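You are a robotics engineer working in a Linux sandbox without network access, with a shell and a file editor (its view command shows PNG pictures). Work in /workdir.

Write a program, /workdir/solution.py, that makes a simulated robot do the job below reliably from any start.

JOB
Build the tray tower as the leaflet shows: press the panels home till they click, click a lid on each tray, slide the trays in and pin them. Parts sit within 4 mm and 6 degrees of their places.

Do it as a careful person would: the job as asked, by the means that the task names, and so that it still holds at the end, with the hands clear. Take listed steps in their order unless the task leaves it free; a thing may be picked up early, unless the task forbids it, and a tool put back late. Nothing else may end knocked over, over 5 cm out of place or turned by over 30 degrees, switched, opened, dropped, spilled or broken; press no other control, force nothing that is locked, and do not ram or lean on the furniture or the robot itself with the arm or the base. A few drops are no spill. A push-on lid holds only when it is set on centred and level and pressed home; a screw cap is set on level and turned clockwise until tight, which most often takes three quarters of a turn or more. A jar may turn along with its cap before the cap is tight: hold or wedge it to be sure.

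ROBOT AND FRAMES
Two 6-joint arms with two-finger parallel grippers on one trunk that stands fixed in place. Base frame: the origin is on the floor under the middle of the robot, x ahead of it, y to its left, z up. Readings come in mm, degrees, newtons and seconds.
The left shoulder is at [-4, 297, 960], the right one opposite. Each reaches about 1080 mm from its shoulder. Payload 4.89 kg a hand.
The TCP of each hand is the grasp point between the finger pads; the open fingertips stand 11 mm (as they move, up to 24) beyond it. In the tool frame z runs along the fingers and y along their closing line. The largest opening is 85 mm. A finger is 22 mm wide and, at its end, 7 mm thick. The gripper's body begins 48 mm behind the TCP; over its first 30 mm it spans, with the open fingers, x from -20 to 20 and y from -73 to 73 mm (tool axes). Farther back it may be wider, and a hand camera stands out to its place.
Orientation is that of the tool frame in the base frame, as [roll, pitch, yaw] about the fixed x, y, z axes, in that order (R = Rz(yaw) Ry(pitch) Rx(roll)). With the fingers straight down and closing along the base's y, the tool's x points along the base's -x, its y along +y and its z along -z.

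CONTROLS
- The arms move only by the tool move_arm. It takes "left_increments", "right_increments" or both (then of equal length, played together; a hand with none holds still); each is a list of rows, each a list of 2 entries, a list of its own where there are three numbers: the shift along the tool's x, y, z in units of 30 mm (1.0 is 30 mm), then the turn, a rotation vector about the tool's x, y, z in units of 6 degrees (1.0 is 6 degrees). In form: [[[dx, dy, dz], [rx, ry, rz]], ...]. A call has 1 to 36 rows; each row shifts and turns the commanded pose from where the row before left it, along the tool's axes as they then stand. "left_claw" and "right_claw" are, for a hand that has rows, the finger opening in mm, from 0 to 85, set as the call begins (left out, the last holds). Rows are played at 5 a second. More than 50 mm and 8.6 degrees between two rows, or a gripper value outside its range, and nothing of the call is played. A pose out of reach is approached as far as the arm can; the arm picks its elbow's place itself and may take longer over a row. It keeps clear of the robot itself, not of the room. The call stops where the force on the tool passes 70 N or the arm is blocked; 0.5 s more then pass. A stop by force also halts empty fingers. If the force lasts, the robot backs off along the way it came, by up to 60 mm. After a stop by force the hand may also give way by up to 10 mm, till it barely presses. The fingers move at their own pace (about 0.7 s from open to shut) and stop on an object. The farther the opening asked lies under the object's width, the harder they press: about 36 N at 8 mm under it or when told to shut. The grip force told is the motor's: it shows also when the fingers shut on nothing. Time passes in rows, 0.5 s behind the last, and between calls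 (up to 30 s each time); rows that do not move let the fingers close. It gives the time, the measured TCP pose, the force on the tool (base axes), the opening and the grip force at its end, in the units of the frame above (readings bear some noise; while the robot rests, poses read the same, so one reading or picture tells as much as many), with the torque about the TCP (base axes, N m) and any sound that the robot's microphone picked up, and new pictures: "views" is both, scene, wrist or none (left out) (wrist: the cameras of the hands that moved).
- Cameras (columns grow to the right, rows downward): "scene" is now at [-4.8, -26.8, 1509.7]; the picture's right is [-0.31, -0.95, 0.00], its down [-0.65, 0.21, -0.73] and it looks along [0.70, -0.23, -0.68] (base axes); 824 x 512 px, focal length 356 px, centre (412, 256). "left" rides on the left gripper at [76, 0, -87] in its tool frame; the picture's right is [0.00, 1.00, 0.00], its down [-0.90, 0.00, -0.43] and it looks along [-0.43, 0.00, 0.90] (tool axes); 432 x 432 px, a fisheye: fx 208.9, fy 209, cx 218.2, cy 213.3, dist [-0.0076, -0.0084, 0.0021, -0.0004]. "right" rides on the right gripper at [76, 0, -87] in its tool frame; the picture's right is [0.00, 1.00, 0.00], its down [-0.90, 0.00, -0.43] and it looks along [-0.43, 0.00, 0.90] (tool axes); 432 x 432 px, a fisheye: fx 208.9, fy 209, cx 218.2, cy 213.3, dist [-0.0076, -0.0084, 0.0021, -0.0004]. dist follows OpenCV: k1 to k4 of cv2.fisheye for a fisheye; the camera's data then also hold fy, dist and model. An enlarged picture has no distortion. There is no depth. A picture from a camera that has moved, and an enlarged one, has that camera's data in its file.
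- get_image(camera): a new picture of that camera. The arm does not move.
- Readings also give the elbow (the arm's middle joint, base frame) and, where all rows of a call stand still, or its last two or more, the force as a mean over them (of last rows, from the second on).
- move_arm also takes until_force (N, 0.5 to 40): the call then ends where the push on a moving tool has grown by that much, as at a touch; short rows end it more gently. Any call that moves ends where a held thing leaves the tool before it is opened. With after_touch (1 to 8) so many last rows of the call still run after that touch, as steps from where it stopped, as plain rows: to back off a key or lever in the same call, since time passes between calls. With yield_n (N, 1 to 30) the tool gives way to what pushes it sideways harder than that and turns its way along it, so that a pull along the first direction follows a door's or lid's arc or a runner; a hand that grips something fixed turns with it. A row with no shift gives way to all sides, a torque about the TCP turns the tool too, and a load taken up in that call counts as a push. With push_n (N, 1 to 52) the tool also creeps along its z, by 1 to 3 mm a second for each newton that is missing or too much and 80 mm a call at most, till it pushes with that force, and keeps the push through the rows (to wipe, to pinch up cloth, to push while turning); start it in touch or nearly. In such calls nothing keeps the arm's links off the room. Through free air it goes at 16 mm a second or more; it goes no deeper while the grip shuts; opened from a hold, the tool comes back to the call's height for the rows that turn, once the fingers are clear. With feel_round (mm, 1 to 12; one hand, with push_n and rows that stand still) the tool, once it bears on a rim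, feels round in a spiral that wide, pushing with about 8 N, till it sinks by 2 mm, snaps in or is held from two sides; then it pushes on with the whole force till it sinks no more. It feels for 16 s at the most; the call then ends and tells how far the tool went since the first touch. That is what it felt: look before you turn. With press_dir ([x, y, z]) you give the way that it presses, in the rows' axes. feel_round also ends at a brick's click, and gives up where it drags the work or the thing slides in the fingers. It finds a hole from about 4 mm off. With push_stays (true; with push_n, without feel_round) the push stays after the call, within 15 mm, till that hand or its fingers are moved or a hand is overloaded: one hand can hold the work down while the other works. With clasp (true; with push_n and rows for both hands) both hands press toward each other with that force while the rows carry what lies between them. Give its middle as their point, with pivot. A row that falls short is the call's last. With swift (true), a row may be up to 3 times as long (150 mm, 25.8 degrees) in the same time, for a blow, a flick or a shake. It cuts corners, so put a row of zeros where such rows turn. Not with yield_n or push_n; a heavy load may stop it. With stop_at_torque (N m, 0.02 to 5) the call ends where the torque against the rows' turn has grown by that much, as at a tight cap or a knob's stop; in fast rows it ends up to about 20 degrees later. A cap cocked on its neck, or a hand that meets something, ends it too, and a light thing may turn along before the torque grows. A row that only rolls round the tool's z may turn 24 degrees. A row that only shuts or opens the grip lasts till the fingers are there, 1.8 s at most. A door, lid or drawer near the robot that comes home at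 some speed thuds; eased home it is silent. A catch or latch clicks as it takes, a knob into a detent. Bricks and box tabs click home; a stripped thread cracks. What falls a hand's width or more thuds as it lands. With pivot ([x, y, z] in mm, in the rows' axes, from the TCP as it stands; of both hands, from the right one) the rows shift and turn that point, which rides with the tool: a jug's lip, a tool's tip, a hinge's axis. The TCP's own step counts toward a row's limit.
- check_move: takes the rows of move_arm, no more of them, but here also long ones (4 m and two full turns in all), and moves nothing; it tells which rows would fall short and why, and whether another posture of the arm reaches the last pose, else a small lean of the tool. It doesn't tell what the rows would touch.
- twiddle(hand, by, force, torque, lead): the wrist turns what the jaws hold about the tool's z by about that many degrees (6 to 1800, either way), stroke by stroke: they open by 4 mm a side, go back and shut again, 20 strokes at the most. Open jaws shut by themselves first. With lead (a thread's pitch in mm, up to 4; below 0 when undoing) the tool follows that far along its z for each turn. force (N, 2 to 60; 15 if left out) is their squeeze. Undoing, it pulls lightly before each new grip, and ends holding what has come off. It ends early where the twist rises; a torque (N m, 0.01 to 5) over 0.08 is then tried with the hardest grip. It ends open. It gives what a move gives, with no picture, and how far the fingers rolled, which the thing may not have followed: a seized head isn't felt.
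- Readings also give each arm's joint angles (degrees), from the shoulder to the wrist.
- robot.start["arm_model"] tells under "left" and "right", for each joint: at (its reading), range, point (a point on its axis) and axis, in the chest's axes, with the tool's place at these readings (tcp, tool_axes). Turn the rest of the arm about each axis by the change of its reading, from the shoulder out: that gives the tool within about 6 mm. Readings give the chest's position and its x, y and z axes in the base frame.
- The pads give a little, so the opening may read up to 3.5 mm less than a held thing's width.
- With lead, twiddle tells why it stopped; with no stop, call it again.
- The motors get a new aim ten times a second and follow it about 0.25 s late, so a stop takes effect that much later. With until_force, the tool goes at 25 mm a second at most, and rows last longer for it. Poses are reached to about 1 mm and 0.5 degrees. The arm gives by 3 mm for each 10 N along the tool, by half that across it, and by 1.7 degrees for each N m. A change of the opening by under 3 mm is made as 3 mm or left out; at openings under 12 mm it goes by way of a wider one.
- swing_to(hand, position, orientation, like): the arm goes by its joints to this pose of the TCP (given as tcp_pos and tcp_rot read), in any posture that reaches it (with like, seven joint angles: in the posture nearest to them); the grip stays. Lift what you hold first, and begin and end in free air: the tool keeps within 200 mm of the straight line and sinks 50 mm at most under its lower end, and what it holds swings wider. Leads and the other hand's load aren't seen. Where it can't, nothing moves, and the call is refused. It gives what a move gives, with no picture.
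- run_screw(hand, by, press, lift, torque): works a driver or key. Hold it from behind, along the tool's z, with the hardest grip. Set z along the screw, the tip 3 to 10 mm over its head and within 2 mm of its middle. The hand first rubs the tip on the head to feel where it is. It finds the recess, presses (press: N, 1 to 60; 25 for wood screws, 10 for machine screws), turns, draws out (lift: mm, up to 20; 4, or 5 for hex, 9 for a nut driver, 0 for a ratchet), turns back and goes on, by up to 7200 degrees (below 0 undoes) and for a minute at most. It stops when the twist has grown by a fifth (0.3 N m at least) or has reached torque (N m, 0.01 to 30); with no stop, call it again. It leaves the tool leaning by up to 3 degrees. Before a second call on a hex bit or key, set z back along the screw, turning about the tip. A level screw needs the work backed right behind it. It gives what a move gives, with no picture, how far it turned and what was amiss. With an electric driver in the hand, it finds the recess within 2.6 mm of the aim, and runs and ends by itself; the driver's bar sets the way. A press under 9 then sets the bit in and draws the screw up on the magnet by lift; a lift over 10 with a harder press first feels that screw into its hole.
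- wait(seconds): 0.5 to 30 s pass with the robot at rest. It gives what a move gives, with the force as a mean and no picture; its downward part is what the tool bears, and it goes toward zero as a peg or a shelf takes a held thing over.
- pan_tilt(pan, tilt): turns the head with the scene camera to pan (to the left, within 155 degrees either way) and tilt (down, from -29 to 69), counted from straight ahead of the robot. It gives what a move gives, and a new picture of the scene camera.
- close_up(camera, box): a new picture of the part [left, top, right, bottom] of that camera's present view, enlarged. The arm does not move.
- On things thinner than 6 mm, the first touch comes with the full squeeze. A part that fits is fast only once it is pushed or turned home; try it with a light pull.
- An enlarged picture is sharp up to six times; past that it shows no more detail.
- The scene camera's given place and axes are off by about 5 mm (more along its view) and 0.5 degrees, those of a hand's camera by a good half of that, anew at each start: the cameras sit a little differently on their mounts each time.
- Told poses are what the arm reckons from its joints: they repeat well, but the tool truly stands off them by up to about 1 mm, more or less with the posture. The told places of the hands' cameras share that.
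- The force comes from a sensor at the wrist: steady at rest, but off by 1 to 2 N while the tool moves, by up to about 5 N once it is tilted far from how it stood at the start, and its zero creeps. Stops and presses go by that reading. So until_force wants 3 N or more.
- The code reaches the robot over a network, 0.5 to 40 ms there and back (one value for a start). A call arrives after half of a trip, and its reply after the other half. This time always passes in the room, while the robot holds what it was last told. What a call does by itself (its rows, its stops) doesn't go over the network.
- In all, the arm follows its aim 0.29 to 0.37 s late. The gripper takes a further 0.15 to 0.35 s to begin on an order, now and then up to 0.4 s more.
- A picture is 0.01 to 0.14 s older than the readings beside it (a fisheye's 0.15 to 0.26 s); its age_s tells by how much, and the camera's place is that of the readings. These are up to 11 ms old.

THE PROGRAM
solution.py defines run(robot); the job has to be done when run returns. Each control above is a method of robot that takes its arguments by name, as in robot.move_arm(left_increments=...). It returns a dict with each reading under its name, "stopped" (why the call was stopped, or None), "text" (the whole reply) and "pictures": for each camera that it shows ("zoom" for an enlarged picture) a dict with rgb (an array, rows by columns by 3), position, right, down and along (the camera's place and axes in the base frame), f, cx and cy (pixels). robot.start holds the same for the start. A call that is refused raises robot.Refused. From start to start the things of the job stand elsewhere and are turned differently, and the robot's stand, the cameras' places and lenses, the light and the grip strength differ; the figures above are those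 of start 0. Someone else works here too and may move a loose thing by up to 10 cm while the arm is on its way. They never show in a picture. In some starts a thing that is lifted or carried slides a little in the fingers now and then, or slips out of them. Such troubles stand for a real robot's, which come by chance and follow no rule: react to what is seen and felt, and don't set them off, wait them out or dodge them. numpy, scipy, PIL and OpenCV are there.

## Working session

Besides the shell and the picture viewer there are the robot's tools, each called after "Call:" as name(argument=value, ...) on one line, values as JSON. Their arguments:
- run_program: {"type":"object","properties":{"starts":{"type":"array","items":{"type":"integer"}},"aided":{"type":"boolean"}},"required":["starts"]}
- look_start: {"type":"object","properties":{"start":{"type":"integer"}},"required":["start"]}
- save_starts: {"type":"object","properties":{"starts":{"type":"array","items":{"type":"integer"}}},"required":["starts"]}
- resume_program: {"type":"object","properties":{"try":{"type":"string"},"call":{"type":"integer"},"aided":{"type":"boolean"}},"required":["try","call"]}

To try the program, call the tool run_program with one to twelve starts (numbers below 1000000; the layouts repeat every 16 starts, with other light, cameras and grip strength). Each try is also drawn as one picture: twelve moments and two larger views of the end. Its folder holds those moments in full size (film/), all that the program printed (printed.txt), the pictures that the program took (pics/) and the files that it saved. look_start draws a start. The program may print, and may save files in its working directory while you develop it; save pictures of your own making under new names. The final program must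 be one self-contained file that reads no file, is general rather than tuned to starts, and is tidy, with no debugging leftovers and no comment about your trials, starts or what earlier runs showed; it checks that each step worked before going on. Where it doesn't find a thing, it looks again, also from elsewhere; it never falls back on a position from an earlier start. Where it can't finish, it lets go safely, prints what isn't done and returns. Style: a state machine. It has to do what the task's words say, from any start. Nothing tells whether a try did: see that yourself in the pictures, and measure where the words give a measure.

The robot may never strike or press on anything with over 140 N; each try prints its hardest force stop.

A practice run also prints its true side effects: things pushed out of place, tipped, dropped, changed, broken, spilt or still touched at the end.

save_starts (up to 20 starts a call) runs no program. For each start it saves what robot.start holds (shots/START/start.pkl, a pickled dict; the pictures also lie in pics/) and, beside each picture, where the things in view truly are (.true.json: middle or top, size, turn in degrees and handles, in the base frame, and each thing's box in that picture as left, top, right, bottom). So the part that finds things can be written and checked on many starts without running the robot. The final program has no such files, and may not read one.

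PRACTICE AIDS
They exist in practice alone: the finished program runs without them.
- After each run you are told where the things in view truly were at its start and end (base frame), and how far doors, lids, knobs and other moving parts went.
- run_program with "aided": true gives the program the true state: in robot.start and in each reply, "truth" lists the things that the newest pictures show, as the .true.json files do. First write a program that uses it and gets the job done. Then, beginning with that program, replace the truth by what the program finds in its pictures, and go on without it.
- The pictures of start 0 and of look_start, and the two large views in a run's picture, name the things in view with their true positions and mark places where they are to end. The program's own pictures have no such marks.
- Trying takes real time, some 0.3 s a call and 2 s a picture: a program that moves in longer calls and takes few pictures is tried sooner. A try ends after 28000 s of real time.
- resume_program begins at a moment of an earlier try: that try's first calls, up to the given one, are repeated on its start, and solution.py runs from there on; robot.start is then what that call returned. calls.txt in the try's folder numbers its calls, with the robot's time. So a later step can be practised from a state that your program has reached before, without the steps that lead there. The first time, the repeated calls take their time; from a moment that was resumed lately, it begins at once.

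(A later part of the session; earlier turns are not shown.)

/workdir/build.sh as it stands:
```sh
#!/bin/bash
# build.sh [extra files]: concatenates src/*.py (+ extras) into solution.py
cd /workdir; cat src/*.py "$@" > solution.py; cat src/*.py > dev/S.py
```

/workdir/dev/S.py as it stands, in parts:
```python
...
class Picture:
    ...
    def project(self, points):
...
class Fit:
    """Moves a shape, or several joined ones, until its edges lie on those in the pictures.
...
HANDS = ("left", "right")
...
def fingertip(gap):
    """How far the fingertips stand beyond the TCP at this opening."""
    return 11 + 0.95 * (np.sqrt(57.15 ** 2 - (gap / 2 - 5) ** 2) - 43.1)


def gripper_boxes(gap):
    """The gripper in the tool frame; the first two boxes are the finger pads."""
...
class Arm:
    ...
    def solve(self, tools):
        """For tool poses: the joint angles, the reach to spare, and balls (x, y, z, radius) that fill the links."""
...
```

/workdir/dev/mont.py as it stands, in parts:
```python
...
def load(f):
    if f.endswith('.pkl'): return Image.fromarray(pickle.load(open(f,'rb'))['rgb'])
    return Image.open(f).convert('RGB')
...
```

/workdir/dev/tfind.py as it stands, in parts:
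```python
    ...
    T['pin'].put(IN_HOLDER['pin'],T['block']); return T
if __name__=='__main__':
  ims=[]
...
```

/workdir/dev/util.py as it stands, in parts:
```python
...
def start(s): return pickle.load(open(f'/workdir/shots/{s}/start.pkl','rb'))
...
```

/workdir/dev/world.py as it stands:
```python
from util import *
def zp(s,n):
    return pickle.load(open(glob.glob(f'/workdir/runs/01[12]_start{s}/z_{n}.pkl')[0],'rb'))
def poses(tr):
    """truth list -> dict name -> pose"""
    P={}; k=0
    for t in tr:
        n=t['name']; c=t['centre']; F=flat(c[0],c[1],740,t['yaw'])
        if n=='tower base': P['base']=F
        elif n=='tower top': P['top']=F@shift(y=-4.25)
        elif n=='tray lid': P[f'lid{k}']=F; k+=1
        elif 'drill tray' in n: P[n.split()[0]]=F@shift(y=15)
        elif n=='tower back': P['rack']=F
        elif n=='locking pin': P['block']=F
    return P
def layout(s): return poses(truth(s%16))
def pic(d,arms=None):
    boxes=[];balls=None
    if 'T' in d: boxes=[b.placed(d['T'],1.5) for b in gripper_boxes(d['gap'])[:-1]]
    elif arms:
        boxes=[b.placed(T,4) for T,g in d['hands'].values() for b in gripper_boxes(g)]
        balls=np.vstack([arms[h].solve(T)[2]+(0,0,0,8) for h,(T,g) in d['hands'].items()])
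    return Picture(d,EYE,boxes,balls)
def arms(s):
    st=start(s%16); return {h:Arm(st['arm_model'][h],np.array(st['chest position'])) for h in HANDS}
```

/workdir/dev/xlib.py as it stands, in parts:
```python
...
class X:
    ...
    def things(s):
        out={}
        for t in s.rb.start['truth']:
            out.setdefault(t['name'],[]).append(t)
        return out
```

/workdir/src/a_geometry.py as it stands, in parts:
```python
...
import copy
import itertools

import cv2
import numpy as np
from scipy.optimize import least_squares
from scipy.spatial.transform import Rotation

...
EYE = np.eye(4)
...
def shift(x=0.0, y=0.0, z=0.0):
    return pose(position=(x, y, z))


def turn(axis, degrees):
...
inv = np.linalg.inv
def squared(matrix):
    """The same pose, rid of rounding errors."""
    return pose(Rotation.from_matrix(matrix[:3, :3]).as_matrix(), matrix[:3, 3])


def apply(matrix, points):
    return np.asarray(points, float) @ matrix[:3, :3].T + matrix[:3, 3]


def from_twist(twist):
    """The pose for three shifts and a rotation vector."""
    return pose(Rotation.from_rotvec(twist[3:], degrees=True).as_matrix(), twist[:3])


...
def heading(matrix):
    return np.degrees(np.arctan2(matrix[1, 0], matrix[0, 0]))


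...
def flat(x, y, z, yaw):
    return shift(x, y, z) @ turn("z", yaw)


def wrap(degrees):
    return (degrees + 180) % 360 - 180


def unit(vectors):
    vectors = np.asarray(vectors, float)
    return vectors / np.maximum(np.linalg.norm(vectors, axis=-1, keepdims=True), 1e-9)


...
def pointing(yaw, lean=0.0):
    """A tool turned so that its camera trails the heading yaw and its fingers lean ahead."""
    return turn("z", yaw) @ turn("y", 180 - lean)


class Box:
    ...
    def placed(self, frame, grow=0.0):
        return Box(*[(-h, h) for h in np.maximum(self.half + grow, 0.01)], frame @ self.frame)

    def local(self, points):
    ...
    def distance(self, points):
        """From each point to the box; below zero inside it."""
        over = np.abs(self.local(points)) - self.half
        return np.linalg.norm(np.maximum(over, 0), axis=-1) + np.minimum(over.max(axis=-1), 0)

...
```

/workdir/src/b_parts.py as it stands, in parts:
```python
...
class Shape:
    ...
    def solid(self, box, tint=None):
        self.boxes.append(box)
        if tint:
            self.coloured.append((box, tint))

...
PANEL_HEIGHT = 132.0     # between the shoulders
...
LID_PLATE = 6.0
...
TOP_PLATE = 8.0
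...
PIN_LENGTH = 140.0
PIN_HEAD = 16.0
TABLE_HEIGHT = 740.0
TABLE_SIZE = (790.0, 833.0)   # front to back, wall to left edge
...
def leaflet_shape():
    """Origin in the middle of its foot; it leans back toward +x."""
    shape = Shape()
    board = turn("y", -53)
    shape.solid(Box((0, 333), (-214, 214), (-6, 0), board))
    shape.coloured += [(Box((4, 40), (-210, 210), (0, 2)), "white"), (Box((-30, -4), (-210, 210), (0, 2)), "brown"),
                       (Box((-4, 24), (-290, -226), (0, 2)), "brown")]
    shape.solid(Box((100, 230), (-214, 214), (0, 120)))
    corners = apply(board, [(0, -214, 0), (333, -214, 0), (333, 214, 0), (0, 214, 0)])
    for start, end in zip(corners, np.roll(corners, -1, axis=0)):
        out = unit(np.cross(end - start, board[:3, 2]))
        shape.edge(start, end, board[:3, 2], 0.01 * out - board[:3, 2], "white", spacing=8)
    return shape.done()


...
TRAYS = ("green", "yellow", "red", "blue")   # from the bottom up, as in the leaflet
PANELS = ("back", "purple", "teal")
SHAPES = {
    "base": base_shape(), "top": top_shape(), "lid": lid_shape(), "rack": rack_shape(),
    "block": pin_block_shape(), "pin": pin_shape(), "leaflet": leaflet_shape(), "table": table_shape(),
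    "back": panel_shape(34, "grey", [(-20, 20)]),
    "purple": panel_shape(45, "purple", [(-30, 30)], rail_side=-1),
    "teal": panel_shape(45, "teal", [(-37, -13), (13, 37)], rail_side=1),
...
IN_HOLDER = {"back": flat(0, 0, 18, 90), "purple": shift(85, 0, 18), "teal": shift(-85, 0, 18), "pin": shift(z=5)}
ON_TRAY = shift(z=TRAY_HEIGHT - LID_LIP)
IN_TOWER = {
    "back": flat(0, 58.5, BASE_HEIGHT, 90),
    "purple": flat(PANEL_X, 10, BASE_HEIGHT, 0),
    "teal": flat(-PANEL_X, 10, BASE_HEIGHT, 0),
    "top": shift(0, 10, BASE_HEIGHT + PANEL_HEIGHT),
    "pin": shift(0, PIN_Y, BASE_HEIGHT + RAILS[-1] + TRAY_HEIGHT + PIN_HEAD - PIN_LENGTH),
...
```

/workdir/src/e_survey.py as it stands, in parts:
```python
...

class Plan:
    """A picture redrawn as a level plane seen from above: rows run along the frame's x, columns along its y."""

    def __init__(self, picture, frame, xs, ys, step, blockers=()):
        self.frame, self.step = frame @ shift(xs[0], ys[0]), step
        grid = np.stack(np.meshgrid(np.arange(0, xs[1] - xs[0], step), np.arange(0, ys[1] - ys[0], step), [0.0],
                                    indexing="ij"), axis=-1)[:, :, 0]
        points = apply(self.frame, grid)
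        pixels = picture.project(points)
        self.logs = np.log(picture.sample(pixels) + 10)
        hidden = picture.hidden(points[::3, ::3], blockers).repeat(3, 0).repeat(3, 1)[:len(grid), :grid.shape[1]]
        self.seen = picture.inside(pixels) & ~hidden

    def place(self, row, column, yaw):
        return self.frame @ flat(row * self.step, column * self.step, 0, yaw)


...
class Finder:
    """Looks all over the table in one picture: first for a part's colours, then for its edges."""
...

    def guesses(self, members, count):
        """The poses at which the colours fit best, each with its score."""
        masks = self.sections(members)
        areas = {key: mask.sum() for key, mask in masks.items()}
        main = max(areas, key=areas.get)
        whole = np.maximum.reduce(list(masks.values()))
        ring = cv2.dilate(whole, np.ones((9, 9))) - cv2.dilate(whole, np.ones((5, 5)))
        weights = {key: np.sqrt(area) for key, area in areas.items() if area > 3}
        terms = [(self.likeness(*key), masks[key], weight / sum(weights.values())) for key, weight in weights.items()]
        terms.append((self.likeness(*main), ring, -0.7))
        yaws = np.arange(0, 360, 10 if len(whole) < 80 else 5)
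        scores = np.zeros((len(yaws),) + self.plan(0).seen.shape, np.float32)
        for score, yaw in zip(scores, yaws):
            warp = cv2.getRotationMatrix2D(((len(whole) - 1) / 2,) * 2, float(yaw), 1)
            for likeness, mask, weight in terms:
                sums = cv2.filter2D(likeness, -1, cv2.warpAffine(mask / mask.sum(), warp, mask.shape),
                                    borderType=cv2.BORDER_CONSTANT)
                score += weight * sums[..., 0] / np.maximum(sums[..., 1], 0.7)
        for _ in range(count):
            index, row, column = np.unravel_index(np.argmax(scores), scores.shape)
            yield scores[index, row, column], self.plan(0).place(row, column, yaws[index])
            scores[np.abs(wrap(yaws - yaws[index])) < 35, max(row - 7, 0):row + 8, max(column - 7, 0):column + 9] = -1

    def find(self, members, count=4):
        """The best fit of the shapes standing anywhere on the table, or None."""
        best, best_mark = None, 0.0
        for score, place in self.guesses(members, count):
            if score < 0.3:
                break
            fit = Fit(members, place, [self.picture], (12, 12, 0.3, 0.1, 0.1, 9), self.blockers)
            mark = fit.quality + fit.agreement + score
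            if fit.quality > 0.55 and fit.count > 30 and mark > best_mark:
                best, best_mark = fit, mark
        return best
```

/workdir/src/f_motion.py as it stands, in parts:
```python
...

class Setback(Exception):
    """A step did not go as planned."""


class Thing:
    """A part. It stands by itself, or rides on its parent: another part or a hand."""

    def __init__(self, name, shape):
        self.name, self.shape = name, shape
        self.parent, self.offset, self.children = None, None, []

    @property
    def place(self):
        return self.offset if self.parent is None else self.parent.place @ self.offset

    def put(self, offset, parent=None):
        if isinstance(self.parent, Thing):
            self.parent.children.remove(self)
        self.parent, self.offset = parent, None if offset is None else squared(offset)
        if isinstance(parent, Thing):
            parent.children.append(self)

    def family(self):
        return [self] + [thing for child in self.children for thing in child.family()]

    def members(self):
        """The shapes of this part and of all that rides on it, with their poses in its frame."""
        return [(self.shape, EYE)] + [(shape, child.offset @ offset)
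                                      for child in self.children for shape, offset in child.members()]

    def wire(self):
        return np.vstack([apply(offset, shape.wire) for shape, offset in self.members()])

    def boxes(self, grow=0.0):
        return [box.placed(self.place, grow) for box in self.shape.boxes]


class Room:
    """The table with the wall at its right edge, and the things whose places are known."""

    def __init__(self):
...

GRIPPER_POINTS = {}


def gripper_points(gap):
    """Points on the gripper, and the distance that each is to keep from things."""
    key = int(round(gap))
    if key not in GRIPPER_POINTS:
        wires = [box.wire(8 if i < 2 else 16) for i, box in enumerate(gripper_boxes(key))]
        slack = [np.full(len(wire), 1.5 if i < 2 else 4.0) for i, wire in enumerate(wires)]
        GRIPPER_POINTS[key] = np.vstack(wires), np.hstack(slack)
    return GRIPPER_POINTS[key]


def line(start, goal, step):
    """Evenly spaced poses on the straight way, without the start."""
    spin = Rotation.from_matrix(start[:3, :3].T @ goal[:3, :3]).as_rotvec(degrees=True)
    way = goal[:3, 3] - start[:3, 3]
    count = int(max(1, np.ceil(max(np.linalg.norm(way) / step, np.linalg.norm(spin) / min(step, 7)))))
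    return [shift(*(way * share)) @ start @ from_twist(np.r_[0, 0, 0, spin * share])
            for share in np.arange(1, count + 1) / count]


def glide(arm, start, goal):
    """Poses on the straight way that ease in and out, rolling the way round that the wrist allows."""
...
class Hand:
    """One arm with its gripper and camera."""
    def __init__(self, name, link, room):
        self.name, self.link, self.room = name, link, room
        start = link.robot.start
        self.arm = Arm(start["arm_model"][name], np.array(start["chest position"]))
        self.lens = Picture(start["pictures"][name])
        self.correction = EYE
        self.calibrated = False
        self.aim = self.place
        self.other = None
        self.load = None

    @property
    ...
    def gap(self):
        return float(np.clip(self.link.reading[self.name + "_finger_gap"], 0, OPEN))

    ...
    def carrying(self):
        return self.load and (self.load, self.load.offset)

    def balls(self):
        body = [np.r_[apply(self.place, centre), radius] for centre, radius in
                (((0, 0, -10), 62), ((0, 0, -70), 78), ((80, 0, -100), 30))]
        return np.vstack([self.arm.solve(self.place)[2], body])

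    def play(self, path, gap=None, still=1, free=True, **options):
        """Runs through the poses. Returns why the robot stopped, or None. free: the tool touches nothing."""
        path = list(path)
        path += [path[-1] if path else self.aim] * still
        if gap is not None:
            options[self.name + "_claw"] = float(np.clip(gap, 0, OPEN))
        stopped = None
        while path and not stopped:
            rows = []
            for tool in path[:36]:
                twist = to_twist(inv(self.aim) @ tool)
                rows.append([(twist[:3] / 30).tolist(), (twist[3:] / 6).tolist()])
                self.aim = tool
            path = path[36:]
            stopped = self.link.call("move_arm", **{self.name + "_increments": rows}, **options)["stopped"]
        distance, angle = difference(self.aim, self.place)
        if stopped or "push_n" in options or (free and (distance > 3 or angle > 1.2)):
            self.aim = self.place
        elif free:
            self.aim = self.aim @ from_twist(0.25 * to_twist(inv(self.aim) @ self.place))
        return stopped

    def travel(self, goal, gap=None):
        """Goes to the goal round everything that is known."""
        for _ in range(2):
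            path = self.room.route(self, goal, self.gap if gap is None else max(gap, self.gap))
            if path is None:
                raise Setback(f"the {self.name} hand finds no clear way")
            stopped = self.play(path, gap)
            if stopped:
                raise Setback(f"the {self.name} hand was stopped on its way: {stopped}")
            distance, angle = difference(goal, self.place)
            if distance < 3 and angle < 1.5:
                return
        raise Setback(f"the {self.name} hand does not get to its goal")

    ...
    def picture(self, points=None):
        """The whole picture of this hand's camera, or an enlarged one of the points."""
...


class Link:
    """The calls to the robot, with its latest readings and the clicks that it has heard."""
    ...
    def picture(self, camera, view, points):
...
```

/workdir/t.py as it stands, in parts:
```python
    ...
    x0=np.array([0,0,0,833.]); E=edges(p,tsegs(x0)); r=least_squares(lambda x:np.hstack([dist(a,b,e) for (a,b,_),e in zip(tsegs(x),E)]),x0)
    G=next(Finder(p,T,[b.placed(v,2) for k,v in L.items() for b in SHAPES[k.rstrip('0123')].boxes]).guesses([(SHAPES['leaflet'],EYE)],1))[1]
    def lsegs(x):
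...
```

```bash
cd /workdir && python3 - <<'E'
p='src/e_survey.py'; s=open(p).read()
s=s.replace("def guesses(self, members, count):","def guesses(self, members, count, swing):")
s=s.replace("yaws = np.arange(0, 360, 10 if len(whole) < 80 else 5)","yaws = np.arange(-swing, swing, 10 if len(whole) < 80 else 5)")
s=s.replace("def find(self, members, count=4):","def find(self, members, count=4, swing=180):").replace("self.guesses(members, count)","self.guesses(members, count, swing)")
open(p,'w').write(s)
E
./build.sh; sed -i "s/EYE)\],1))/EYE)],1,35))/; s/for k,v in L.items() for b in SHAPES\[k.rstrip('0123')\].boxes\]/for k,v in L.items() for b in SHAPES[k.rstrip('0123')].boxes]+[b.placed(L['rack']@IN_HOLDER[n],4) for n in PANELS for b in SHAPES[n].boxes]/" t.py; python3 t.py | sed 's/.*leaf//'
```

```text
 [  2.16   2.3   -1.26 419.67 302.39  61.11] 0.8 [452. 428.  -5.] [ 546.33 -643.38]
 [  7.58   3.38  -2.44 419.87 300.52  60.3 ] 0.6 [452. 512.   0.] [ 495.24 -593.68]
 [  0.22  -2.41   1.81 420.93 301.68  59.71] 0.6 [432. 528.  -5.] [ 545.88 -692.7 ]
 [  4.33   7.7   -1.24 420.59 301.72  61.  ] 0.1 [472. 420.   5.] [ 495.35 -592.79]
 [ -0.13  27.85   0.3  421.81 302.31  59.68] 0.3 [424. 460.  -0.] [ 496.4  -592.49]
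 [  1.33   8.21   0.65 422.31 301.44  59.25] 0.3 [440. 484.  -0.] [ 546.21 -593.45]
 [  1.66  34.84  -2.01 418.96 302.46  62.1 ] 0.2 [440. 512.  -0.] [ 496.05 -692.11]
 [  4.96   7.1    1.44 422.13 301.11  60.57] 1.1 [452. 448.  10.] [ 494.94 -643.03]
```

```bash
cd /workdir
python3 - <<'E'
p='src/b_parts.py'; s=open(p).read()
s=s.replace('turn("y", -53)','turn("y", -60.5)').replace("Box((0, 333), (-214, 214), (-6, 0), board)","Box((0, 301), (-210, 210), (-6, 0), board)")
s=s.replace("    shape.solid(Box((100, 230), (-214, 214), (0, 120)))\n","    shape.solid(Box((0, 160), (-210, 210), (0, 4)))\n")
s=s.replace("[(0, -214, 0), (333, -214, 0), (333, 214, 0), (0, 214, 0)]","[(0, -210, 0), (301, -210, 0), (301, 210, 0), (0, 210, 0)]")
open(p,'w').write(s)

p='src/e_survey.py'; s=open(p).read()
s=s.replace('''        best, best_mark = None, 0.0
        for score, place in self.guesses(members, count, swing):
            if score < 0.3:
                break
            fit = Fit(members, place, [self.picture], (12, 12, 0.3, 0.1, 0.1, 9), self.blockers)
            mark = fit.quality + fit.agreement + score
            if fit.quality > 0.55 and fit.count > 30 and mark > best_mark:
                best, best_mark = fit, mark
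        return best
''','''        best, best_mark = None, 0.0
        length = np.ptp(members[0][0].wire, axis=0)
        play = (14, max(14, length[1] / 10), 4, 0.3, 0.3, 9)
        for score, place in self.guesses(members, count, swing):
            if score < 0.3:
                break
            fit = Fit(members, place, [self.picture], play, self.blockers)
            mark = fit.quality + fit.agreement + score
            if fit.quality > 0.55 and fit.count > 30 and mark > best_mark:
                best, best_mark = grounded(fit.place, self.picture.eye), mark
        return best
''').replace('"""The best fit of the shapes standing anywhere on the table, or None."""','"""The pose at which the shapes stand on the table, or None."""')
s=s.replace('''class Plan:''','''def levelled(place):
    return flat(place[0, 3], place[1, 3], TABLE_HEIGHT, heading(place))


def grounded(place, eye):
    """The pose moved along the line of sight until it stands on the table."""
    way = place[:3, 3] - eye
    return levelled(shift(*(way * (TABLE_HEIGHT - place[2, 3]) / way[2])) @ place)


class Plan:''')
open(p,'w').write(s)

p='src/f_motion.py'; s=open(p).read()
a=s.index('class Setback'); b=s.index('GRIPPER_POINTS = {}')
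s=s[:a]+'''class Setback(Exception):
    """A step did not go as planned."""


class NoWay(Setback):
    """A hand has no clear way to a pose; it has not moved."""


class Thing:
    """A part. It stands by itself, or rides on its parent: another part or a hand."""

    def __init__(self, name, kind=None):
        self.name, self.kind = name, kind or name
        self.shape = SHAPES[self.kind]
        self.parent, self.offset, self.children = None, None, []
        self.doubt = 0.0     # how far its place may be off
        self.fitted = False  # it has been checked in its final seat

    @property
    def place(self):
        return self.offset if self.parent is None else self.parent.place @ self.offset

    @property
    def root(self):
        return self.parent.root if isinstance(self.parent, Thing) else self

    @property
    def known(self):
        return self.root.offset is not None

    def put(self, offset, parent=None):
        if isinstance(self.parent, Thing):
            self.parent.children.remove(self)
        self.parent, self.offset = parent, None if offset is None else squared(offset)
        if isinstance(parent, Thing):
            parent.children.append(self)

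    @contextmanager
    def imagined(self, offset, parent=None):
        before = self.offset, self.parent
        self.put(offset, parent)
        try:
            yield
        finally:
            self.put(*before)

    def family(self):
        return [self] + [thing for child in self.children for thing in child.family()]

    def members(self):
        """The shapes of this part and of all that rides on it, with their poses in its frame."""
        return [(self.shape, EYE)] + [(shape, child.offset @ offset)
                                      for child in self.children for shape, offset in child.members()]

    def wire(self):
        return np.vstack([apply(offset, shape.wire) for shape, offset in self.members()])

    def boxes(self, grow=0.0):
        place = self.place
        return [box.placed(place, grow) for box in self.shape.boxes]


class Room:
    """The table with the wall at its right edge, and the things on it."""

    def __init__(self, things):
        self.table = Thing("table")
        self.things = things

    def boxes(self, without=(), grow=0.0):
        return [box for thing in self.things if thing.known and thing not in without for box in thing.boxes(grow)]

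    def keep_out(self):
        """The next table and the back of this one; all of it, as long as something tall has not been found."""
        depth, width = TABLE_SIZE
        zones = [Box((0, depth), (width + 15, 2 * width), (-20, 150)), Box((depth - 40, depth), (0, 2 * width), (0, 900))]
        lost = [thing for thing in self.things if not thing.known]
        if any(thing.root.kind in ("rack", "block", "base") for thing in lost):
            zones.append(Box((0, depth), (0, width), (-20, 185)))
        if any(thing.kind == "leaflet" for thing in lost):
            zones.append(Box((430, depth), (150, width), (0, 280)))
        return [zone.placed(self.table.place) for zone in zones]

    def margins(self, hand, tools, gap, load=None, ignore=(), beside=()):
        """For each tool pose, the room to spare before the arm, the hand or its load meets a limit.

        load is a thing with its pose in the tool frame. Things in ignore count for nothing; those in beside
        are worked on: the pads and the load may touch them, and the rest of the hand may come close.
        """
        tools = np.asarray(tools)
        joints, spare, balls = hand.arm.solve(tools)
        low, high = hand.arm.limits.T
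        centres, radii = balls[..., :3], balls[..., 3]
        to_table = inv(self.table.place)
        on_table = apply(to_table, centres)
        margin = np.min([3 * np.minimum(joints - low - 4, high - joints - 4).min(axis=1), spare - 7,
                         3 * (62 - np.abs(joints[:, 4] - 90)),
                         (on_table[..., 1] - radii - 7 - self.table.doubt).min(axis=1),
                         (on_table[..., 2] - radii - 12).min(axis=1),
                         (np.hypot(centres[..., 0], centres[..., 1]) - radii - 130).min(axis=1)], axis=0)
        if margin.min() < -25:
            return margin

        points, slack = gripper_points(gap)
        touching = slack < 2
        if load:
            wire = apply(load[1], load[0].wire())
            points, slack = np.vstack([points, wire]), np.r_[slack, np.full(len(wire), 1.5)]
            touching = np.r_[touching, np.ones(len(wire), bool)]
            ignore = list(ignore) + load[0].family()
        points = points @ tools[:, :3, :3].transpose(0, 2, 1) + tools[:, None, :3, 3]
        on_table = apply(to_table, points)
        wall = on_table[..., 1] - self.table.doubt
        gaps = [np.where(touching, 4 * wall, wall - 8),
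                np.where(touching, 10 * on_table[..., 2] + 35, 4 * (on_table[..., 2] - slack))]
        other = hand.other.resting_balls()
        gaps.append(ball_gaps(centres, other[None]) - radii - 30)
        gaps += [ball_gaps(points[:, ::7], other[None]) - 30, ball_gaps(points[:, ::7], balls[:, :24]) - 12]
        margin = np.min([margin] + [gap.min(axis=1) for gap in gaps], axis=0)

        lows, highs = points.min(axis=1), points.max(axis=1)
        lowest = (centres[..., 2] - radii).min()
        solids = [(box, False) for box in self.keep_out()]
        solids += [(box, thing in beside) for thing in self.things if thing.known and thing not in ignore
                   for box in thing.boxes(0 if thing in beside else thing.root.doubt)]
        for box, worked_on in solids:
            extent = np.abs(box.frame[:3, :3]) @ box.half + 35
            if box.frame[2, 3] + extent[2] > lowest:
                margin = np.minimum(margin, (box.distance(centres) - radii - 12).min(axis=1))
            near = np.all((lows < box.frame[:3, 3] + extent) & (highs > box.frame[:3, 3] - extent), axis=1)
            if near.any():
                which = ~touching if worked_on else slice(None)
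                clear = (box.distance(points[near][:, which]) - slack[which]).min(axis=1)
                margin[near] = np.minimum(margin[near], clear * (4 if worked_on else 1))
        return margin

    def margin(self, *args, **options):
        return self.margins(*args, **options).min()

    def route(self, hand, start, goal, gap, load):
        """Tool poses from start to goal, clear of everything; None if there is no way."""
        ends = [self.margin(hand, [end], gap, load) for end in (start, goal)]
        if ends[1] < -3:
            return None

        def attempt(stops):
            path = [start]
            for stop in stops:
                leg = glide(hand.arm, path[-1], stop)
                if leg is None:
                    return None
                path += leg
            places = np.array(path)[:, :3, 3]
            needed = np.minimum(12, np.min([end - 1.5 + 0.1 * np.linalg.norm(places - tool[:3, 3], axis=1)
                                            for end, tool in zip(ends, (start, goal))], axis=0))
            for some in (slice(2, None, 5), slice(None)):
                if len(path[some]) and np.any(self.margins(hand, path[some], gap, load) < needed[some]):
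                    return None
            return path

        def raised(tool, height, back=0.0):
            toward = unit((hand.foot - tool[:3, 3]) * (1, 1, 0))
            return shift(*(back * toward + (0, 0, max(height - tool[2, 3], 0)))) @ tool

        def ways():
            yield [goal]
            top = max(start[2, 3], goal[2, 3])
            for back, rise in itertools.product((0, 50), (0, 25, 50, 80, 120, 170, 230)):
                yield [raised(start, top + rise, back), raised(goal, top + rise, back), goal]
            chance = np.random.default_rng(0)
            for _ in range(150):
                height = top + chance.uniform(0, 220)
                middle = (start[:3, 3] + goal[:3, 3]) / 2 + chance.uniform(-160, 160, 3)
                via = shift(middle[0], middle[1], height) @ pointing(chance.uniform(-180, 180), chance.uniform(-15, 15))
                yield [raised(start, chance.uniform(start[2, 3], height), chance.choice((0, 40))), via,
                       raised(goal, chance.uniform(goal[2, 3], height), chance.choice((0, 40))), goal]

        return next(filter(None, map(attempt, ways())), None)


def ball_gaps(points, balls):
    """For each pose and each of its points, the distance to the nearest ball."""
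    return (np.linalg.norm(points[:, :, None] - balls[:, None, :, :3], axis=-1) - balls[:, None, :, 3]).min(axis=2)


'''+s[b:]
a=s.index('GRIPPER_POINTS = {}'); b=s.index('def line(')
s=s[:a]+'''def gripper_points(gap):
    """Points on the gripper, and the distance that each is to keep from things."""
    return gripper_points_at(int(round(gap)))


@lru_cache(maxsize=None)
def gripper_points_at(gap):
    wires = [box.wire(8 if i < 2 else 16) for i, box in enumerate(gripper_boxes(gap))]
    return np.vstack(wires), np.hstack([np.full(len(wire), 1.5 if i < 2 else 4.0) for i, wire in enumerate(wires)])


'''+s[b:]
s=s.replace('''        self.lens = Picture''','''        self.foot = self.arm.foot * self.arm.mirror
        self.lens = Picture''')
s=s.replace('''        self.other = None
        self.load = None
''','''        self.rest = None
        self.other = None
        self.load = None
''')
a=s.index('    def balls(self):'); b=s.index('    def play(')
s=s[:a]+'''    def balls(self, tool):
        body = [np.r_[apply(tool, centre), radius] for centre, radius in
                (((0, 0, -10), 62), ((0, 0, -70), 78), ((80, 0, -100), 30))]
        return np.vstack([self.arm.solve(tool)[2], body])

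    def resting_balls(self):
        """The room that this arm takes up while the other one works."""
        return self.balls(self.place if self.rest is None else self.rest)

'''+s[b:]
s=s.replace('''            path = self.room.route(self, goal, self.gap if gap is None else max(gap, self.gap))
            if path is None:
                raise Setback(f"the {self.name} hand finds no clear way")
            stopped = self.play(path, gap)
''','''            path = self.room.route(self, self.aim, goal, self.gap if gap is None else max(gap, self.gap), self.carrying())
            if path is None:
                raise NoWay(f"the {self.name} hand finds no clear way")
            stopped = self.play(path[1:], gap)
''')
open(p,'w').write(s)
p='src/a_geometry.py'; s=open(p).read()
s=s.replace("import itertools\n","import itertools\nfrom collections import Counter, namedtuple\nfrom contextlib import contextmanager\nfrom enum import Enum, auto\nfrom functools import lru_cache\n")
s=s.replace('''        return Box(*[(-h, h) for h in np.maximum(self.half + grow, 0.01)], frame @ self.frame)
''','''        box = copy.copy(self)
        box.half, box.frame = self.half + grow, frame @ self.frame
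        return box
''')
open(p,'w').write(s)
E
cat > src/g_plan.py <<'E'


# ---------------------------------------------------------------- choosing grasps and places

class State(Enum):
    SURVEY = auto()
    SEARCH = auto()
    PLAN = auto()
    PICK = auto()
    CARRY = auto()
    PRESS = auto()
    SLIDE = auto()
    THREAD = auto()
    LAY = auto()
    RELEASE = auto()
    CHECK = auto()
    RECOVER = auto()
    FINISH = auto()
    DONE = auto()


HOVER = 55.0        # the height over a grasp from which the hand looks, and to which it lifts
AMPLE = 14.0        # more room than this makes a move no better
LEANS = (0, 10, -10, 20, -20, 30, -30, 40, -40)
TRAY_ENTRY = -100.0

Grasp = namedtuple("Grasp", "tool width opening cost")
Move = namedtuple("Move", "thing seat hand grasp")


def grasps_at(spot, yaws, width, opening, cost=0.0):
    """Tool poses in a part's frame that pinch it at the spot, with the pads' lowest corner at the spot's height."""
    return [Grasp(shift(*spot) @ turn("z", yaw) @ shift(np.clip(0.24 * lean, -7, 7), 0, 11 * abs(np.sin(np.radians(lean))))
                  @ pointing(0, lean) @ shift(z=-fingertip(width)),
                  width, opening, cost + (0.1 * lean if lean > 0 else -0.15 * lean) + 0.003 * lean ** 2)
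            for yaw in yaws for lean in LEANS]


ACROSS, LENGTHWISE = (90, -90), (0, 180)
GRASPS = {
    **dict.fromkeys(PANELS, grasps_at((0, 0, PANEL_HEIGHT - 22), ACROSS, 6, 24)),
    "top": grasps_at((0, 0, TOP_PLATE + 3), ACROSS, 14, 32) + grasps_at((0, 0, TOP_PLATE + 3), LENGTHWISE, 44, 62, 2),
    "lid": grasps_at((0, 0, LID_PLATE + 1.3), ACROSS, 12, 28) + grasps_at((0, 0, LID_PLATE + 1.3), LENGTHWISE, 36, 52, 2),
    "pin": grasps_at((0, 0, PIN_LENGTH - PIN_HEAD + 2), range(0, 360, 30), 18, 38),
}
TRAY_GRASPS = (grasps_at((0, -65, 2), ACROSS, 26, 40, 1) + grasps_at((0, 0, 3), ACROSS, 54, 68)
               + grasps_at((0, 25, 3), ACROSS, 54, 68, 1))
OPEN_TRAY_GRASPS = grasps_at((0, -57.5, 4.5), LENGTHWISE, 33, 48, 2)


def grasps_of(thing):
    """The ways to hold a part. A closed tray can be lifted by its lid, and the tower by its top."""
    riders = [grasp._replace(tool=child.offset @ grasp.tool, cost=grasp.cost + 1)
              for child in thing.children if child.kind in ("lid", "top") for grasp in GRASPS[child.kind]]
    if thing.kind in TRAYS:
        return TRAY_GRASPS + (riders or OPEN_TRAY_GRASPS)
    return GRASPS.get(thing.kind, riders)


class Seat:
    """Where a part is to go: a pose on its parent (None: on the table), and the shifts that lead there."""

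    def __init__(self, parent, offset, lead_in, action, way_out=(0, 0, HOVER)):
        self.parent, self.offset, self.lead_in, self.action, self.way_out = parent, offset, lead_in, action, way_out

    @property
    def frame(self):
        return EYE if self.parent is None else self.parent.place

    def place(self, off=(0, 0, 0)):
        return self.frame @ shift(*off) @ self.offset

    def neighbours(self):
        return self.parent.root.family() if self.parent else []


def table_seat(place):
    return Seat(None, place, [(0, 0, 35)], State.LAY)


def lid_seats(tray):
    return [Seat(tray, ON_TRAY @ turn("z", yaw), [(0, 0, 45), (0, 0, 12)], State.PRESS) for yaw in (0, 180)]


def tower_seats(base, kind):
    offset = IN_TOWER[kind]
    if kind in TRAYS:
        return [Seat(base, offset, [(0, TRAY_ENTRY - 12, 45), (0, TRAY_ENTRY, 3)], State.SLIDE, (0, -30, 35))]
    if kind == "pin":
        return [Seat(base, offset @ turn("z", yaw), [(0, 0, 140)], State.THREAD, (0, -10, HOVER))
                for yaw in range(0, 360, 30)]
    if kind == "top":
        return [Seat(base, offset, [(0, 0, 45), (0, 0, 16)], State.PRESS)]
    if kind == "back":
        return [Seat(base, offset @ turn("z", yaw), [(0, 0, 45), (0, 0, 17)], State.PRESS) for yaw in (0, 180)]
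    return [Seat(base, offset, [(0, -16, 45), (0, -3, 17)], State.PRESS)]


class Planner:
    """Chooses the next part to move, the hand, the grasp and the seat."""

    def __init__(self, room, parts, hands):
        self.room, self.parts, self.hands = room, parts, hands
        self.base = parts["base"]
        self.lids = [thing for thing in parts.values() if thing.kind == "lid"]
        self.favourite = None
        self.failures = Counter()

    def note_failure(self, move):
        self.failures[move.thing, move.hand, move.grasp.tool.tobytes()] += 1

    def pick_margin(self, hand, thing, grasp):
        tools = [shift(z=rise) @ thing.place @ grasp.tool for rise in (0, 18, 36, HOVER)]
        return self.room.margin(hand, tools, grasp.opening, beside=thing.root.family())

    def seat_margin(self, hand, thing, grasp, seat):
        stops = list(seat.lead_in) + [np.array(seat.lead_in[-1]) / 2, (0, 0, 0)]
        margin = self.room.margin(hand, [seat.place(off) @ grasp.tool for off in stops], grasp.width,
                                  (thing, inv(grasp.tool)), beside=seat.neighbours())
        if margin < 0:
            return margin
        leaving = [seat.place(off) @ grasp.tool for off in ((0, 0, 0), seat.way_out)]
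        return min(margin, self.room.margin(hand, leaving, grasp.width + 10, ignore=thing.family(),
                                            beside=seat.neighbours()))

    def holds(self, thing):
        """Each hand and grasp with its cost, the cheapest first."""
        options = [(grasp.cost + 3 * (hand is not self.favourite) + 2 * (not hand.calibrated)
                    + 4 * self.failures[thing, hand, grasp.tool.tobytes()], hand, grasp)
                   for hand in self.hands for grasp in grasps_of(thing)]
        return sorted(options, key=lambda option: option[0])

    def has_way(self, move):
        thing, seat, hand, grasp = move
        return self.room.route(hand, shift(z=HOVER) @ thing.place @ grasp.tool, seat.place(seat.lead_in[0]) @ grasp.tool,
                               grasp.width, (thing, inv(grasp.tool))) is not None

    def direct(self, things, seats, least=0.0, dearest=np.inf):
        """The best move that takes one of the things straight to one of the seats, or None."""
        best, best_mark = None, -np.inf
        options = sorted(((cost, hand, grasp, thing) for thing in things for cost, hand, grasp in self.holds(thing)),
                         key=lambda option: option[0])
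        for cost, hand, grasp, thing in options:
            if AMPLE - cost <= best_mark:
                break
            room = self.pick_margin(hand, thing, grasp) if grasp.cost <= dearest else -np.inf
            for seat in seats:
                if room < least or min(room, AMPLE) - cost <= best_mark:
                    break
                margin = min(room, self.seat_margin(hand, thing, grasp, seat), AMPLE)
                move = Move(thing, seat, hand, grasp)
                if margin >= least and margin - cost > best_mark and self.has_way(move):
                    best, best_mark = move, margin - cost
        return best

    def can_seat(self, thing, seats, least, dearest=np.inf):
        """Whether some hand could put the thing into one of the seats, were it holding it."""
        return any(self.seat_margin(hand, thing, grasp, seat) >= least
                   for _, hand, grasp in self.holds(thing) if grasp.cost <= dearest for seat in seats)

    def free_spots(self, thing, yaws, spacing, clearance):
        """Poses on the table that keep clear of its edges and of all other things, the nearest first."""
        table = self.room.table.place
        here = apply(inv(table), thing.place[:3, 3])
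        spots = [flat(here[0] + spacing * i, here[1] + spacing * j, 0, yaw)
                 for i in range(-16, 17) for j in range(-16, 17) for yaw in yaws]
        spots.sort(key=lambda spot: np.linalg.norm(spot[:2, 3] - here[:2]) + abs(wrap(heading(spot) - yaws[0])))
        wire = thing.shape.wire
        others = self.room.boxes(thing.family())
        for spot in spots:
            points = apply(spot, wire)
            if points[:, :2].min() < 20 or points[:, 0].max() > 480 or points[:, 1].max() > TABLE_SIZE[1] - 20:
                continue
            place = table @ spot
            points, own = apply(place, wire), [box.placed(place) for box in thing.shape.boxes]
            if all(box.distance(points).min() > clearance and min(mine.distance(box.frame[:3, 3]) for mine in own) > 0
                   for box in others):
                yield place

    def relocation(self, thing, suits, yaws, spacing=40, clearance=16):
        """A move to a free spot on the table at which suits() holds, or None."""
        for least in (8.0, 0.0):
            holds = [(hand, grasp) for _, hand, grasp in self.holds(thing) if self.pick_margin(hand, thing, grasp) >= least]
            for place in itertools.islice(self.free_spots(thing, yaws, spacing, clearance), 250):
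                seat = table_seat(place)
                move = next((Move(thing, seat, hand, grasp) for hand, grasp in holds[:8]
                             if self.seat_margin(hand, thing, grasp, seat) >= least), None)
                if move:
                    with thing.imagined(place):
                        good = suits(least)
                    if good and self.has_way(move):
                        return move
        return None

    def by_any_way(self, things, seats):
        """A direct move, else one that first lays a thing where the hands get at it better."""
        def easy(thing):
            return lambda least: self.direct([thing], seats, least, dearest=5)

        return (self.direct(things, seats, least=4, dearest=7) or self.direct(things, seats)
                or next(filter(None, (self.relocation(thing, easy(thing), (-90, -45, -135, 0, 180, 90))
                                      for thing in things if thing.parent is None)), None))

    def tower_is_open(self, least):
        """Whether the trays that are still out, and the pin, can be brought in as the tower now stands."""
        return all(self.can_seat(self.parts[name], tower_seats(self.base, name), least)
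                   for name in TRAYS + ("pin",) if not self.parts[name].fitted)

    def tray_move(self, tray):
        seats = tower_seats(self.base, tray.kind)
        if not self.tower_is_open(2):
            return self.relocation(self.base, lambda least: self.tower_is_open(least + 2),
                                   (-90, -70, -110, -50, -130, -30), spacing=20, clearance=8)
        if tray.children:
            return self.by_any_way([tray], seats)
        lids = [lid for lid in self.lids if lid.parent is None]

        def lies_well(least):
            return self.can_seat(lids[0], lid_seats(tray), least, dearest=4) and self.direct([tray], seats, least)

        move = None if lies_well(2) else self.relocation(tray, lies_well, (-90, -60, -120, -30, -150))
        return move or self.by_any_way(lids, lid_seats(tray))

    def next_move(self, name):
        """The next move toward fitting the named part, or None if there is none."""
        part = self.parts[name]
        if name in TRAYS:
            return self.tray_move(part)
        return self.by_any_way([part], tower_seats(self.base, name))
E
cat > dev/tplan.py <<'E'
from world import *
class FakeRobot:
    Refused=RuntimeError
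    def __init__(s,st): s.start=st
def make_parts():
    parts={n:Thing(n) for n in ('rack','block',*TRAYS,'leaflet','base','top',*PANELS,'pin')}
    parts.update({f'lid{i}':Thing(f'lid{i}','lid') for i in range(4)})
    for n in PANELS: parts[n].put(IN_HOLDER[n],parts['rack'])
    parts['pin'].put(IN_HOLDER['pin'],parts['block']); return parts
def statics(s):
    import os
    fn=f'/workdir/dev/stat{s}.pkl'
    if os.path.exists(fn): return pickle.load(open(fn,'rb'))
    d=zp(s+16,'zoom'); p=pic(d,arms(s)); L=layout(s); A=[];B=[]
    for n in (*TRAYS,'base','top'):
        f=Fit(SHAPES[n],L[n],[p],(30,30,8,.1,.1,4))
        if f.quality>.6: A.append(L[n][:3,3]); B.append(p.project(f.place[:3,3]))
    def res(x):
        p.frame=p.told@from_twist(x); return np.r_[(p.project(np.array(A))-B).ravel(),x/[5,5,12,.5,.5,.5]*.5]
    res(least_squares(res,np.zeros(6)).x)
    T=Fit(SHAPES['table'],d['table'],[p],(25,25,.1,.1,.1,2)).place
    bl=[b.placed(v,2) for k,v in L.items() for b in SHAPES[k.rstrip('0123')].boxes]+[b.placed(L['rack']@IN_HOLDER[n],4) for n in PANELS for b in SHAPES[n].boxes]
    G=Finder(p,T,bl).find([(SHAPES['leaflet'],EYE)],swing=35)
    if G is None: print('no leaflet',s); G=T@flat(455,480,0,0)
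    pickle.dump((T,G),open(fn,'wb')); return T,G
def world(s):
    link=Link(FakeRobot(start(s))); parts=make_parts(); room=Room(list(parts.values()))
    T,G=statics(s); room.table.put(T); parts['leaflet'].put(G)
    for k,v in layout(s).items(): parts[k].put(v)
    hands=[Hand(h,link,room) for h in HANDS]; hands[0].other,hands[1].other=hands[::-1]
    return link,parts,room,hands
def describe(m,pl):
    t=m.thing.place@m.grasp.tool; lean=np.degrees(np.arcsin(-m.grasp.tool[2,0]))
    where=m.seat.parent.name if m.seat.parent else 'TABLE(%.0f,%.0f)'%(np.linalg.norm(m.seat.offset[:2,3]-m.thing.place[:2,3]),wrap(heading(m.seat.offset)-heading(m.thing.place)))
    return f"{m.thing.name}>{where} {m.hand.name[0]} w{m.grasp.width} l{lean:.0f} m{min(pl.pick_margin(m.hand,m.thing,m.grasp),99):.0f}/{min(pl.seat_margin(m.hand,m.thing,m.grasp,m.seat),99):.0f}"
if __name__=='__main__':
  for s in map(int,sys.argv[1:]):
    link,parts,room,hands=world(s); T=room.table.place
    for h,out,off,z in ((hands[0],380,55 if heading(T)>20 else 30,1200),(hands[1],380,8,1200)):
        P=flat(h.foot[0],h.foot[1],z,heading(T)+off)@shift(x=out); y=apply(inv(T),P[:3,3])[1]; P=T@shift(y=max(0,230-y))@inv(T)@P
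        h.rest=shift(*P[:3,3])@pointing(heading(T)); h.aim=h.rest
    pl=Planner(room,parts,hands); out=[]; t0=time.time()
    for name in (*PANELS,'top',*TRAYS,'pin'):
        for k in range(6):
            t1=time.time(); m=pl.next_move(name)
            if m is None: out.append(f'{name} NONE!!!'); parts[name].put(IN_TOWER[name],parts['base']); parts[name].fitted=True; break
            ok=room.route(m.hand,m.hand.aim,shift(z=HOVER)@m.thing.place@m.grasp.tool,m.grasp.opening,None)
            out.append(describe(m,pl)+('' if ok else ' NOWAY!!!')+(f' [{time.time()-t1:.0f}s]' if time.time()-t1>3 else ''))
            m.thing.put(m.seat.offset,m.seat.parent); pl.favourite=m.hand; m.hand.calibrated=True; m.hand.other.aim=m.hand.other.rest; m.hand.aim=m.seat.place(m.seat.way_out)@m.grasp.tool
            if m.seat.parent is parts['base']: m.thing.fitted=True; break
    print(s,f'{time.time()-t0:.0f}s','; '.join(out),flush=True)
E
./build.sh; cd dev; export OMP_NUM_THREADS=1; (timeout 500 python3 tplan.py 2 0 > /tmp/a.txt 2>&1 &) ; timeout 500 python3 tplan.py 1 9 ; cat /tmp/a.txt; python3 -c "
from world import *
print(arms(0)['right'].limits.T,arms(0)['left'].limits.T)"
```

```text
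1 11s back>base l w6 l0 m46/56; purple>base l w6 l0 m46/55; teal>base l w6 l0 m30/67; top>base l w14 l0 m24/24; lid0>green l w12 l0 m16/22; green>base l w26 l30 m24/19; lid3>yellow l w12 l0 m16/22; yellow>base l w26 l20 m6/21; lid1>red l w36 l20 m25/10; red>TABLE(57,-14) l w36 l20 m10/35; red>base l w26 l20 m10/21; lid2>blue l w36 l20 m20/25; blue>base l w26 l10 m24/22; pin>base l w18 l0 m28/18
9 85s back>base r w6 l0 m27/43; purple>base r w6 l0 m46/65; teal>base r w6 l20 m27/66; top>base r w14 l0 m24/24; base>TABLE(0,-129) r w14 l0 m24/14 [4s]; lid1>green r w36 l20 m25/25; green NONE!!!; lid3>yellow r w12 l0 m16/14; yellow>base r w26 l20 m13/21; lid0>red r w12 l40 m17/17; red>base r w26 l20 m19/21; lid2>blue r w12 l40 m17/24; blue>base r w26 l10 m18/22; pin>base r w18 l0 m57/18
2 8s back>base r w6 l10 m23/74; purple>base r w6 l0 m33/66; teal>base r w6 l10 m18/64; top>base r w14 l0 m24/24; lid1>green r w36 l10 m24/20; green>base r w26 l30 m10/10; lid0>yellow r w12 l10 m18/24; yellow>base r w26 l20 m19/21; lid3>red r w36 l30 m24/25; red>TABLE(0,-44) r w36 l40 m23/16; red>base r w26 l20 m21/21; lid2>blue r w12 l30 m18/25; blue>base r w26 l10 m21/22; pin>base r w18 l0 m45/18
0 58s back>base l w6 l10 m33/40; purple>base r w6 l-10 m10/43; teal>base r w6 l-30 m25/39; top>base r w14 l0 m24/24; base>TABLE(0,-180) r w44 l0 m34/23; green>TABLE(0,-10) r w54 l0 m2/1; lid1>green r w36 l10 m22/24; green>base r w26 l30 m13/19; lid3>yellow r w36 l10 m24/20; yellow>base r w26 l20 m16/21; red NONE!!!; lid2>blue r w12 l20 m18/25; blue>base r w26 l10 m22/22; pin>base r w18 l0 m63/18
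[[-170.  -95.    2.  -66. -170. -175.]
 [ 170.  112.  164.  273.  170.  175.]] [[-170.  -95.    2.  -66. -170. -175.]
 [ 170.  112.  164.  273.  170.  175.]]
```

```bash
cd /workdir && cat >> dev/tplan.py <<'E'
def why(room,hand,tool,gap,load=None,beside=()):
    j,sp,b=hand.arm.solve(tool[None]); lo,hi=hand.arm.limits.T; ot=apply(inv(room.table.place),b[0,:,:3]); r=b[0,:,3]
    t=dict(joint=3*np.minimum(j-lo-4,hi-j-4).min(),reach=sp[0]-7,swing=3*(62-abs(j[0,4]-90)),wall=(ot[:,1]-r-7).min(),tab=(ot[:,2]-r-12).min())
    if min(t.values())>-25:
        t['bare']=room.margin(hand,[tool],gap,load,ignore=room.things)
        for x in room.things:
            m=room.margin(hand,[tool],gap,load,ignore=[y for y in room.things if y is not x],beside=beside)
            if m<t['bare']: t[x.name]=m
    k=min(t,key=t.get); return f'{k}{t[k]:.0f}'
E
python3 - <<'E'
s=open('/workdir/dev/tplan.py').read(); a=s.index("if __name__"); b=s.index('def why'); open('/workdir/dev/tplan.py','w').write(s[:a]+s[b:]+s[a:b])
E
cat > t.py <<'E'
import sys; sys.path.insert(0,'dev')
from tplan import *
for s,name,by in ((0,'red',-90),(9,'green',-110)):
    link,parts,room,hands=world(s); T=room.table.place; base=parts['base']; h=hands[1]
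    hands[0].rest=shift(390,610,1200)@pointing(0); h.rest=shift(430,-360,1200)@pointing(0)
    for n in (*PANELS,'top'): parts[n].put(IN_TOWER[n],base)
    base.put(flat(*base.place[:3,3],by)); t=parts[name]; print(s,name,apply(inv(T),t.place[:3,3]),apply(inv(T),base.place[:3,3]))
    G=grasps_of(t)
    for i in range(0,len(G),9):
        print(G[i].width,G[i].tool[:2,1].round(),' '.join(f'{l}:'+why(room,h,t.place@g.tool,g.opening,None,[t]) for l,g in zip(LEANS,G[i:i+9])))
    seat=tower_seats(base,name)[0]
    for off in seat.lead_in+[(0,0,0)]: print(off,' '.join(f'{l}:'+why(room,h,seat.place(off)@g.tool,26,(t,inv(g.tool)),base.family()) for l,g in zip(LEANS,G[:9])))
E
python3 t.py
```

```text
0 red [147.79  59.79  -0.01] [190.99 437.95  -0.5 ]
26 [-1.  0.] 0:wall-81 10:wall-82 -10:wall-80 20:wall-83 -20:wall-80 30:wall-85 -30:wall-81 40:wall-87 -40:wall-82
26 [1. 0.] 0:wall-81 10:wall-80 -10:wall-82 20:wall-80 -20:wall-83 30:wall-81 -30:wall-85 40:wall-82 -40:wall-87
54 [-1.  0.] 0:wall-79 10:wall-81 -10:wall-78 20:wall-83 -20:wall-76 30:wall-86 -30:wall-75 40:wall-89 -40:wall-75
54 [1. 0.] 0:wall-79 10:wall-78 -10:wall-81 20:wall-76 -20:wall-83 30:wall-75 -30:wall-86 40:wall-75 -40:wall-89
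54 [-1.  0.] 0:wall-78 10:wall-80 -10:wall-76 20:wall-83 -20:wall-74 30:wall-86 -30:wall-72 40:wall-89 -40:wall-71
54 [1. 0.] 0:wall-78 10:wall-76 -10:wall-80 20:wall-74 -20:wall-83 30:wall-72 -30:wall-86 40:wall-71 -40:wall-89
33 [0. 1.] 0:wall-81 10:wall-116 -10:wall-46 20:wall-152 -20:red-20 30:wall-186 -30:red-20 40:wall-221 -40:red-22
33 [-0. -1.] 0:wall-81 10:wall-46 -10:wall-116 20:red-20 -20:wall-152 30:red-20 -30:wall-186 40:red-22 -40:wall-221
(0, -112.0, 45) 0:bare72 10:bare71 -10:bare73 20:bare69 -20:bare74 30:bare67 -30:bare75 40:bare65 -40:top58
(0, -100.0, 3) 0:bare72 10:bare71 -10:bare73 20:bare69 -20:top69 30:bare67 -30:top43 40:bare65 -40:top7
(0, 0, 0) 0:purple-14 10:purple7 -10:top-29 20:purple21 -20:top-32 30:purple19 -30:top-44 40:purple25 -40:purple-27
9 green [267.44 145.19  -1.29] [324.36 387.95  -2.18]
26 [-1.  0.] 0:wall-24 10:wall-22 -10:wall-26 20:wall-21 -20:wall-28 30:wall-21 -30:wall-30 40:wall-21 -40:wall-33
26 [1. 0.] 0:wall-24 10:wall-26 -10:wall-22 20:wall-28 -20:wall-21 30:wall-30 -30:wall-21 40:wall-33 -40:wall-21
54 [-1.  0.] 0:wall-26 10:wall-25 -10:wall-28 20:wall-25 -20:wall-29 30:wall-25 -30:wall-31 40:wall-26 -40:wall-33
54 [1. 0.] 0:wall-26 10:wall-28 -10:wall-25 20:wall-29 -20:wall-25 30:wall-31 -30:wall-25 40:wall-33 -40:wall-26
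54 [-1.  0.] 0:wall-27 10:wall-26 -10:wall-28 20:wall-26 -20:wall-30 30:wall-26 -30:wall-31 40:wall-27 -40:wall-34
54 [1. 0.] 0:wall-27 10:wall-28 -10:wall-26 20:wall-30 -20:wall-26 30:wall-31 -30:wall-26 40:wall-34 -40:wall-27
33 [0. 1.] 0:wall-24 10:green-20 -10:wall-59 20:green-20 -20:wall-93 30:green-20 -30:wall-125 40:green-22 -40:wall-157
33 [-0. -1.] 0:wall-24 10:wall-59 -10:green-20 20:wall-93 -20:green-20 30:wall-125 -30:green-20 40:wall-157 -40:green-22
(0, -112.0, 45) 0:bare75 10:bare70 -10:bare80 20:bare64 -20:top60 30:bare57 -30:top34 40:bare49 -40:top-21
(0, -100.0, 3) 0:yellow9 10:yellow9 -10:yellow9 20:yellow9 -20:yellow9 30:yellow9 -30:top-6 40:yellow9 -40:top-35
(0, 0, 0) 0:top-21 10:top-27 -10:top-30 20:top-5 -20:top-31 30:purple19 -30:top-43 40:purple25 -40:top-40
```

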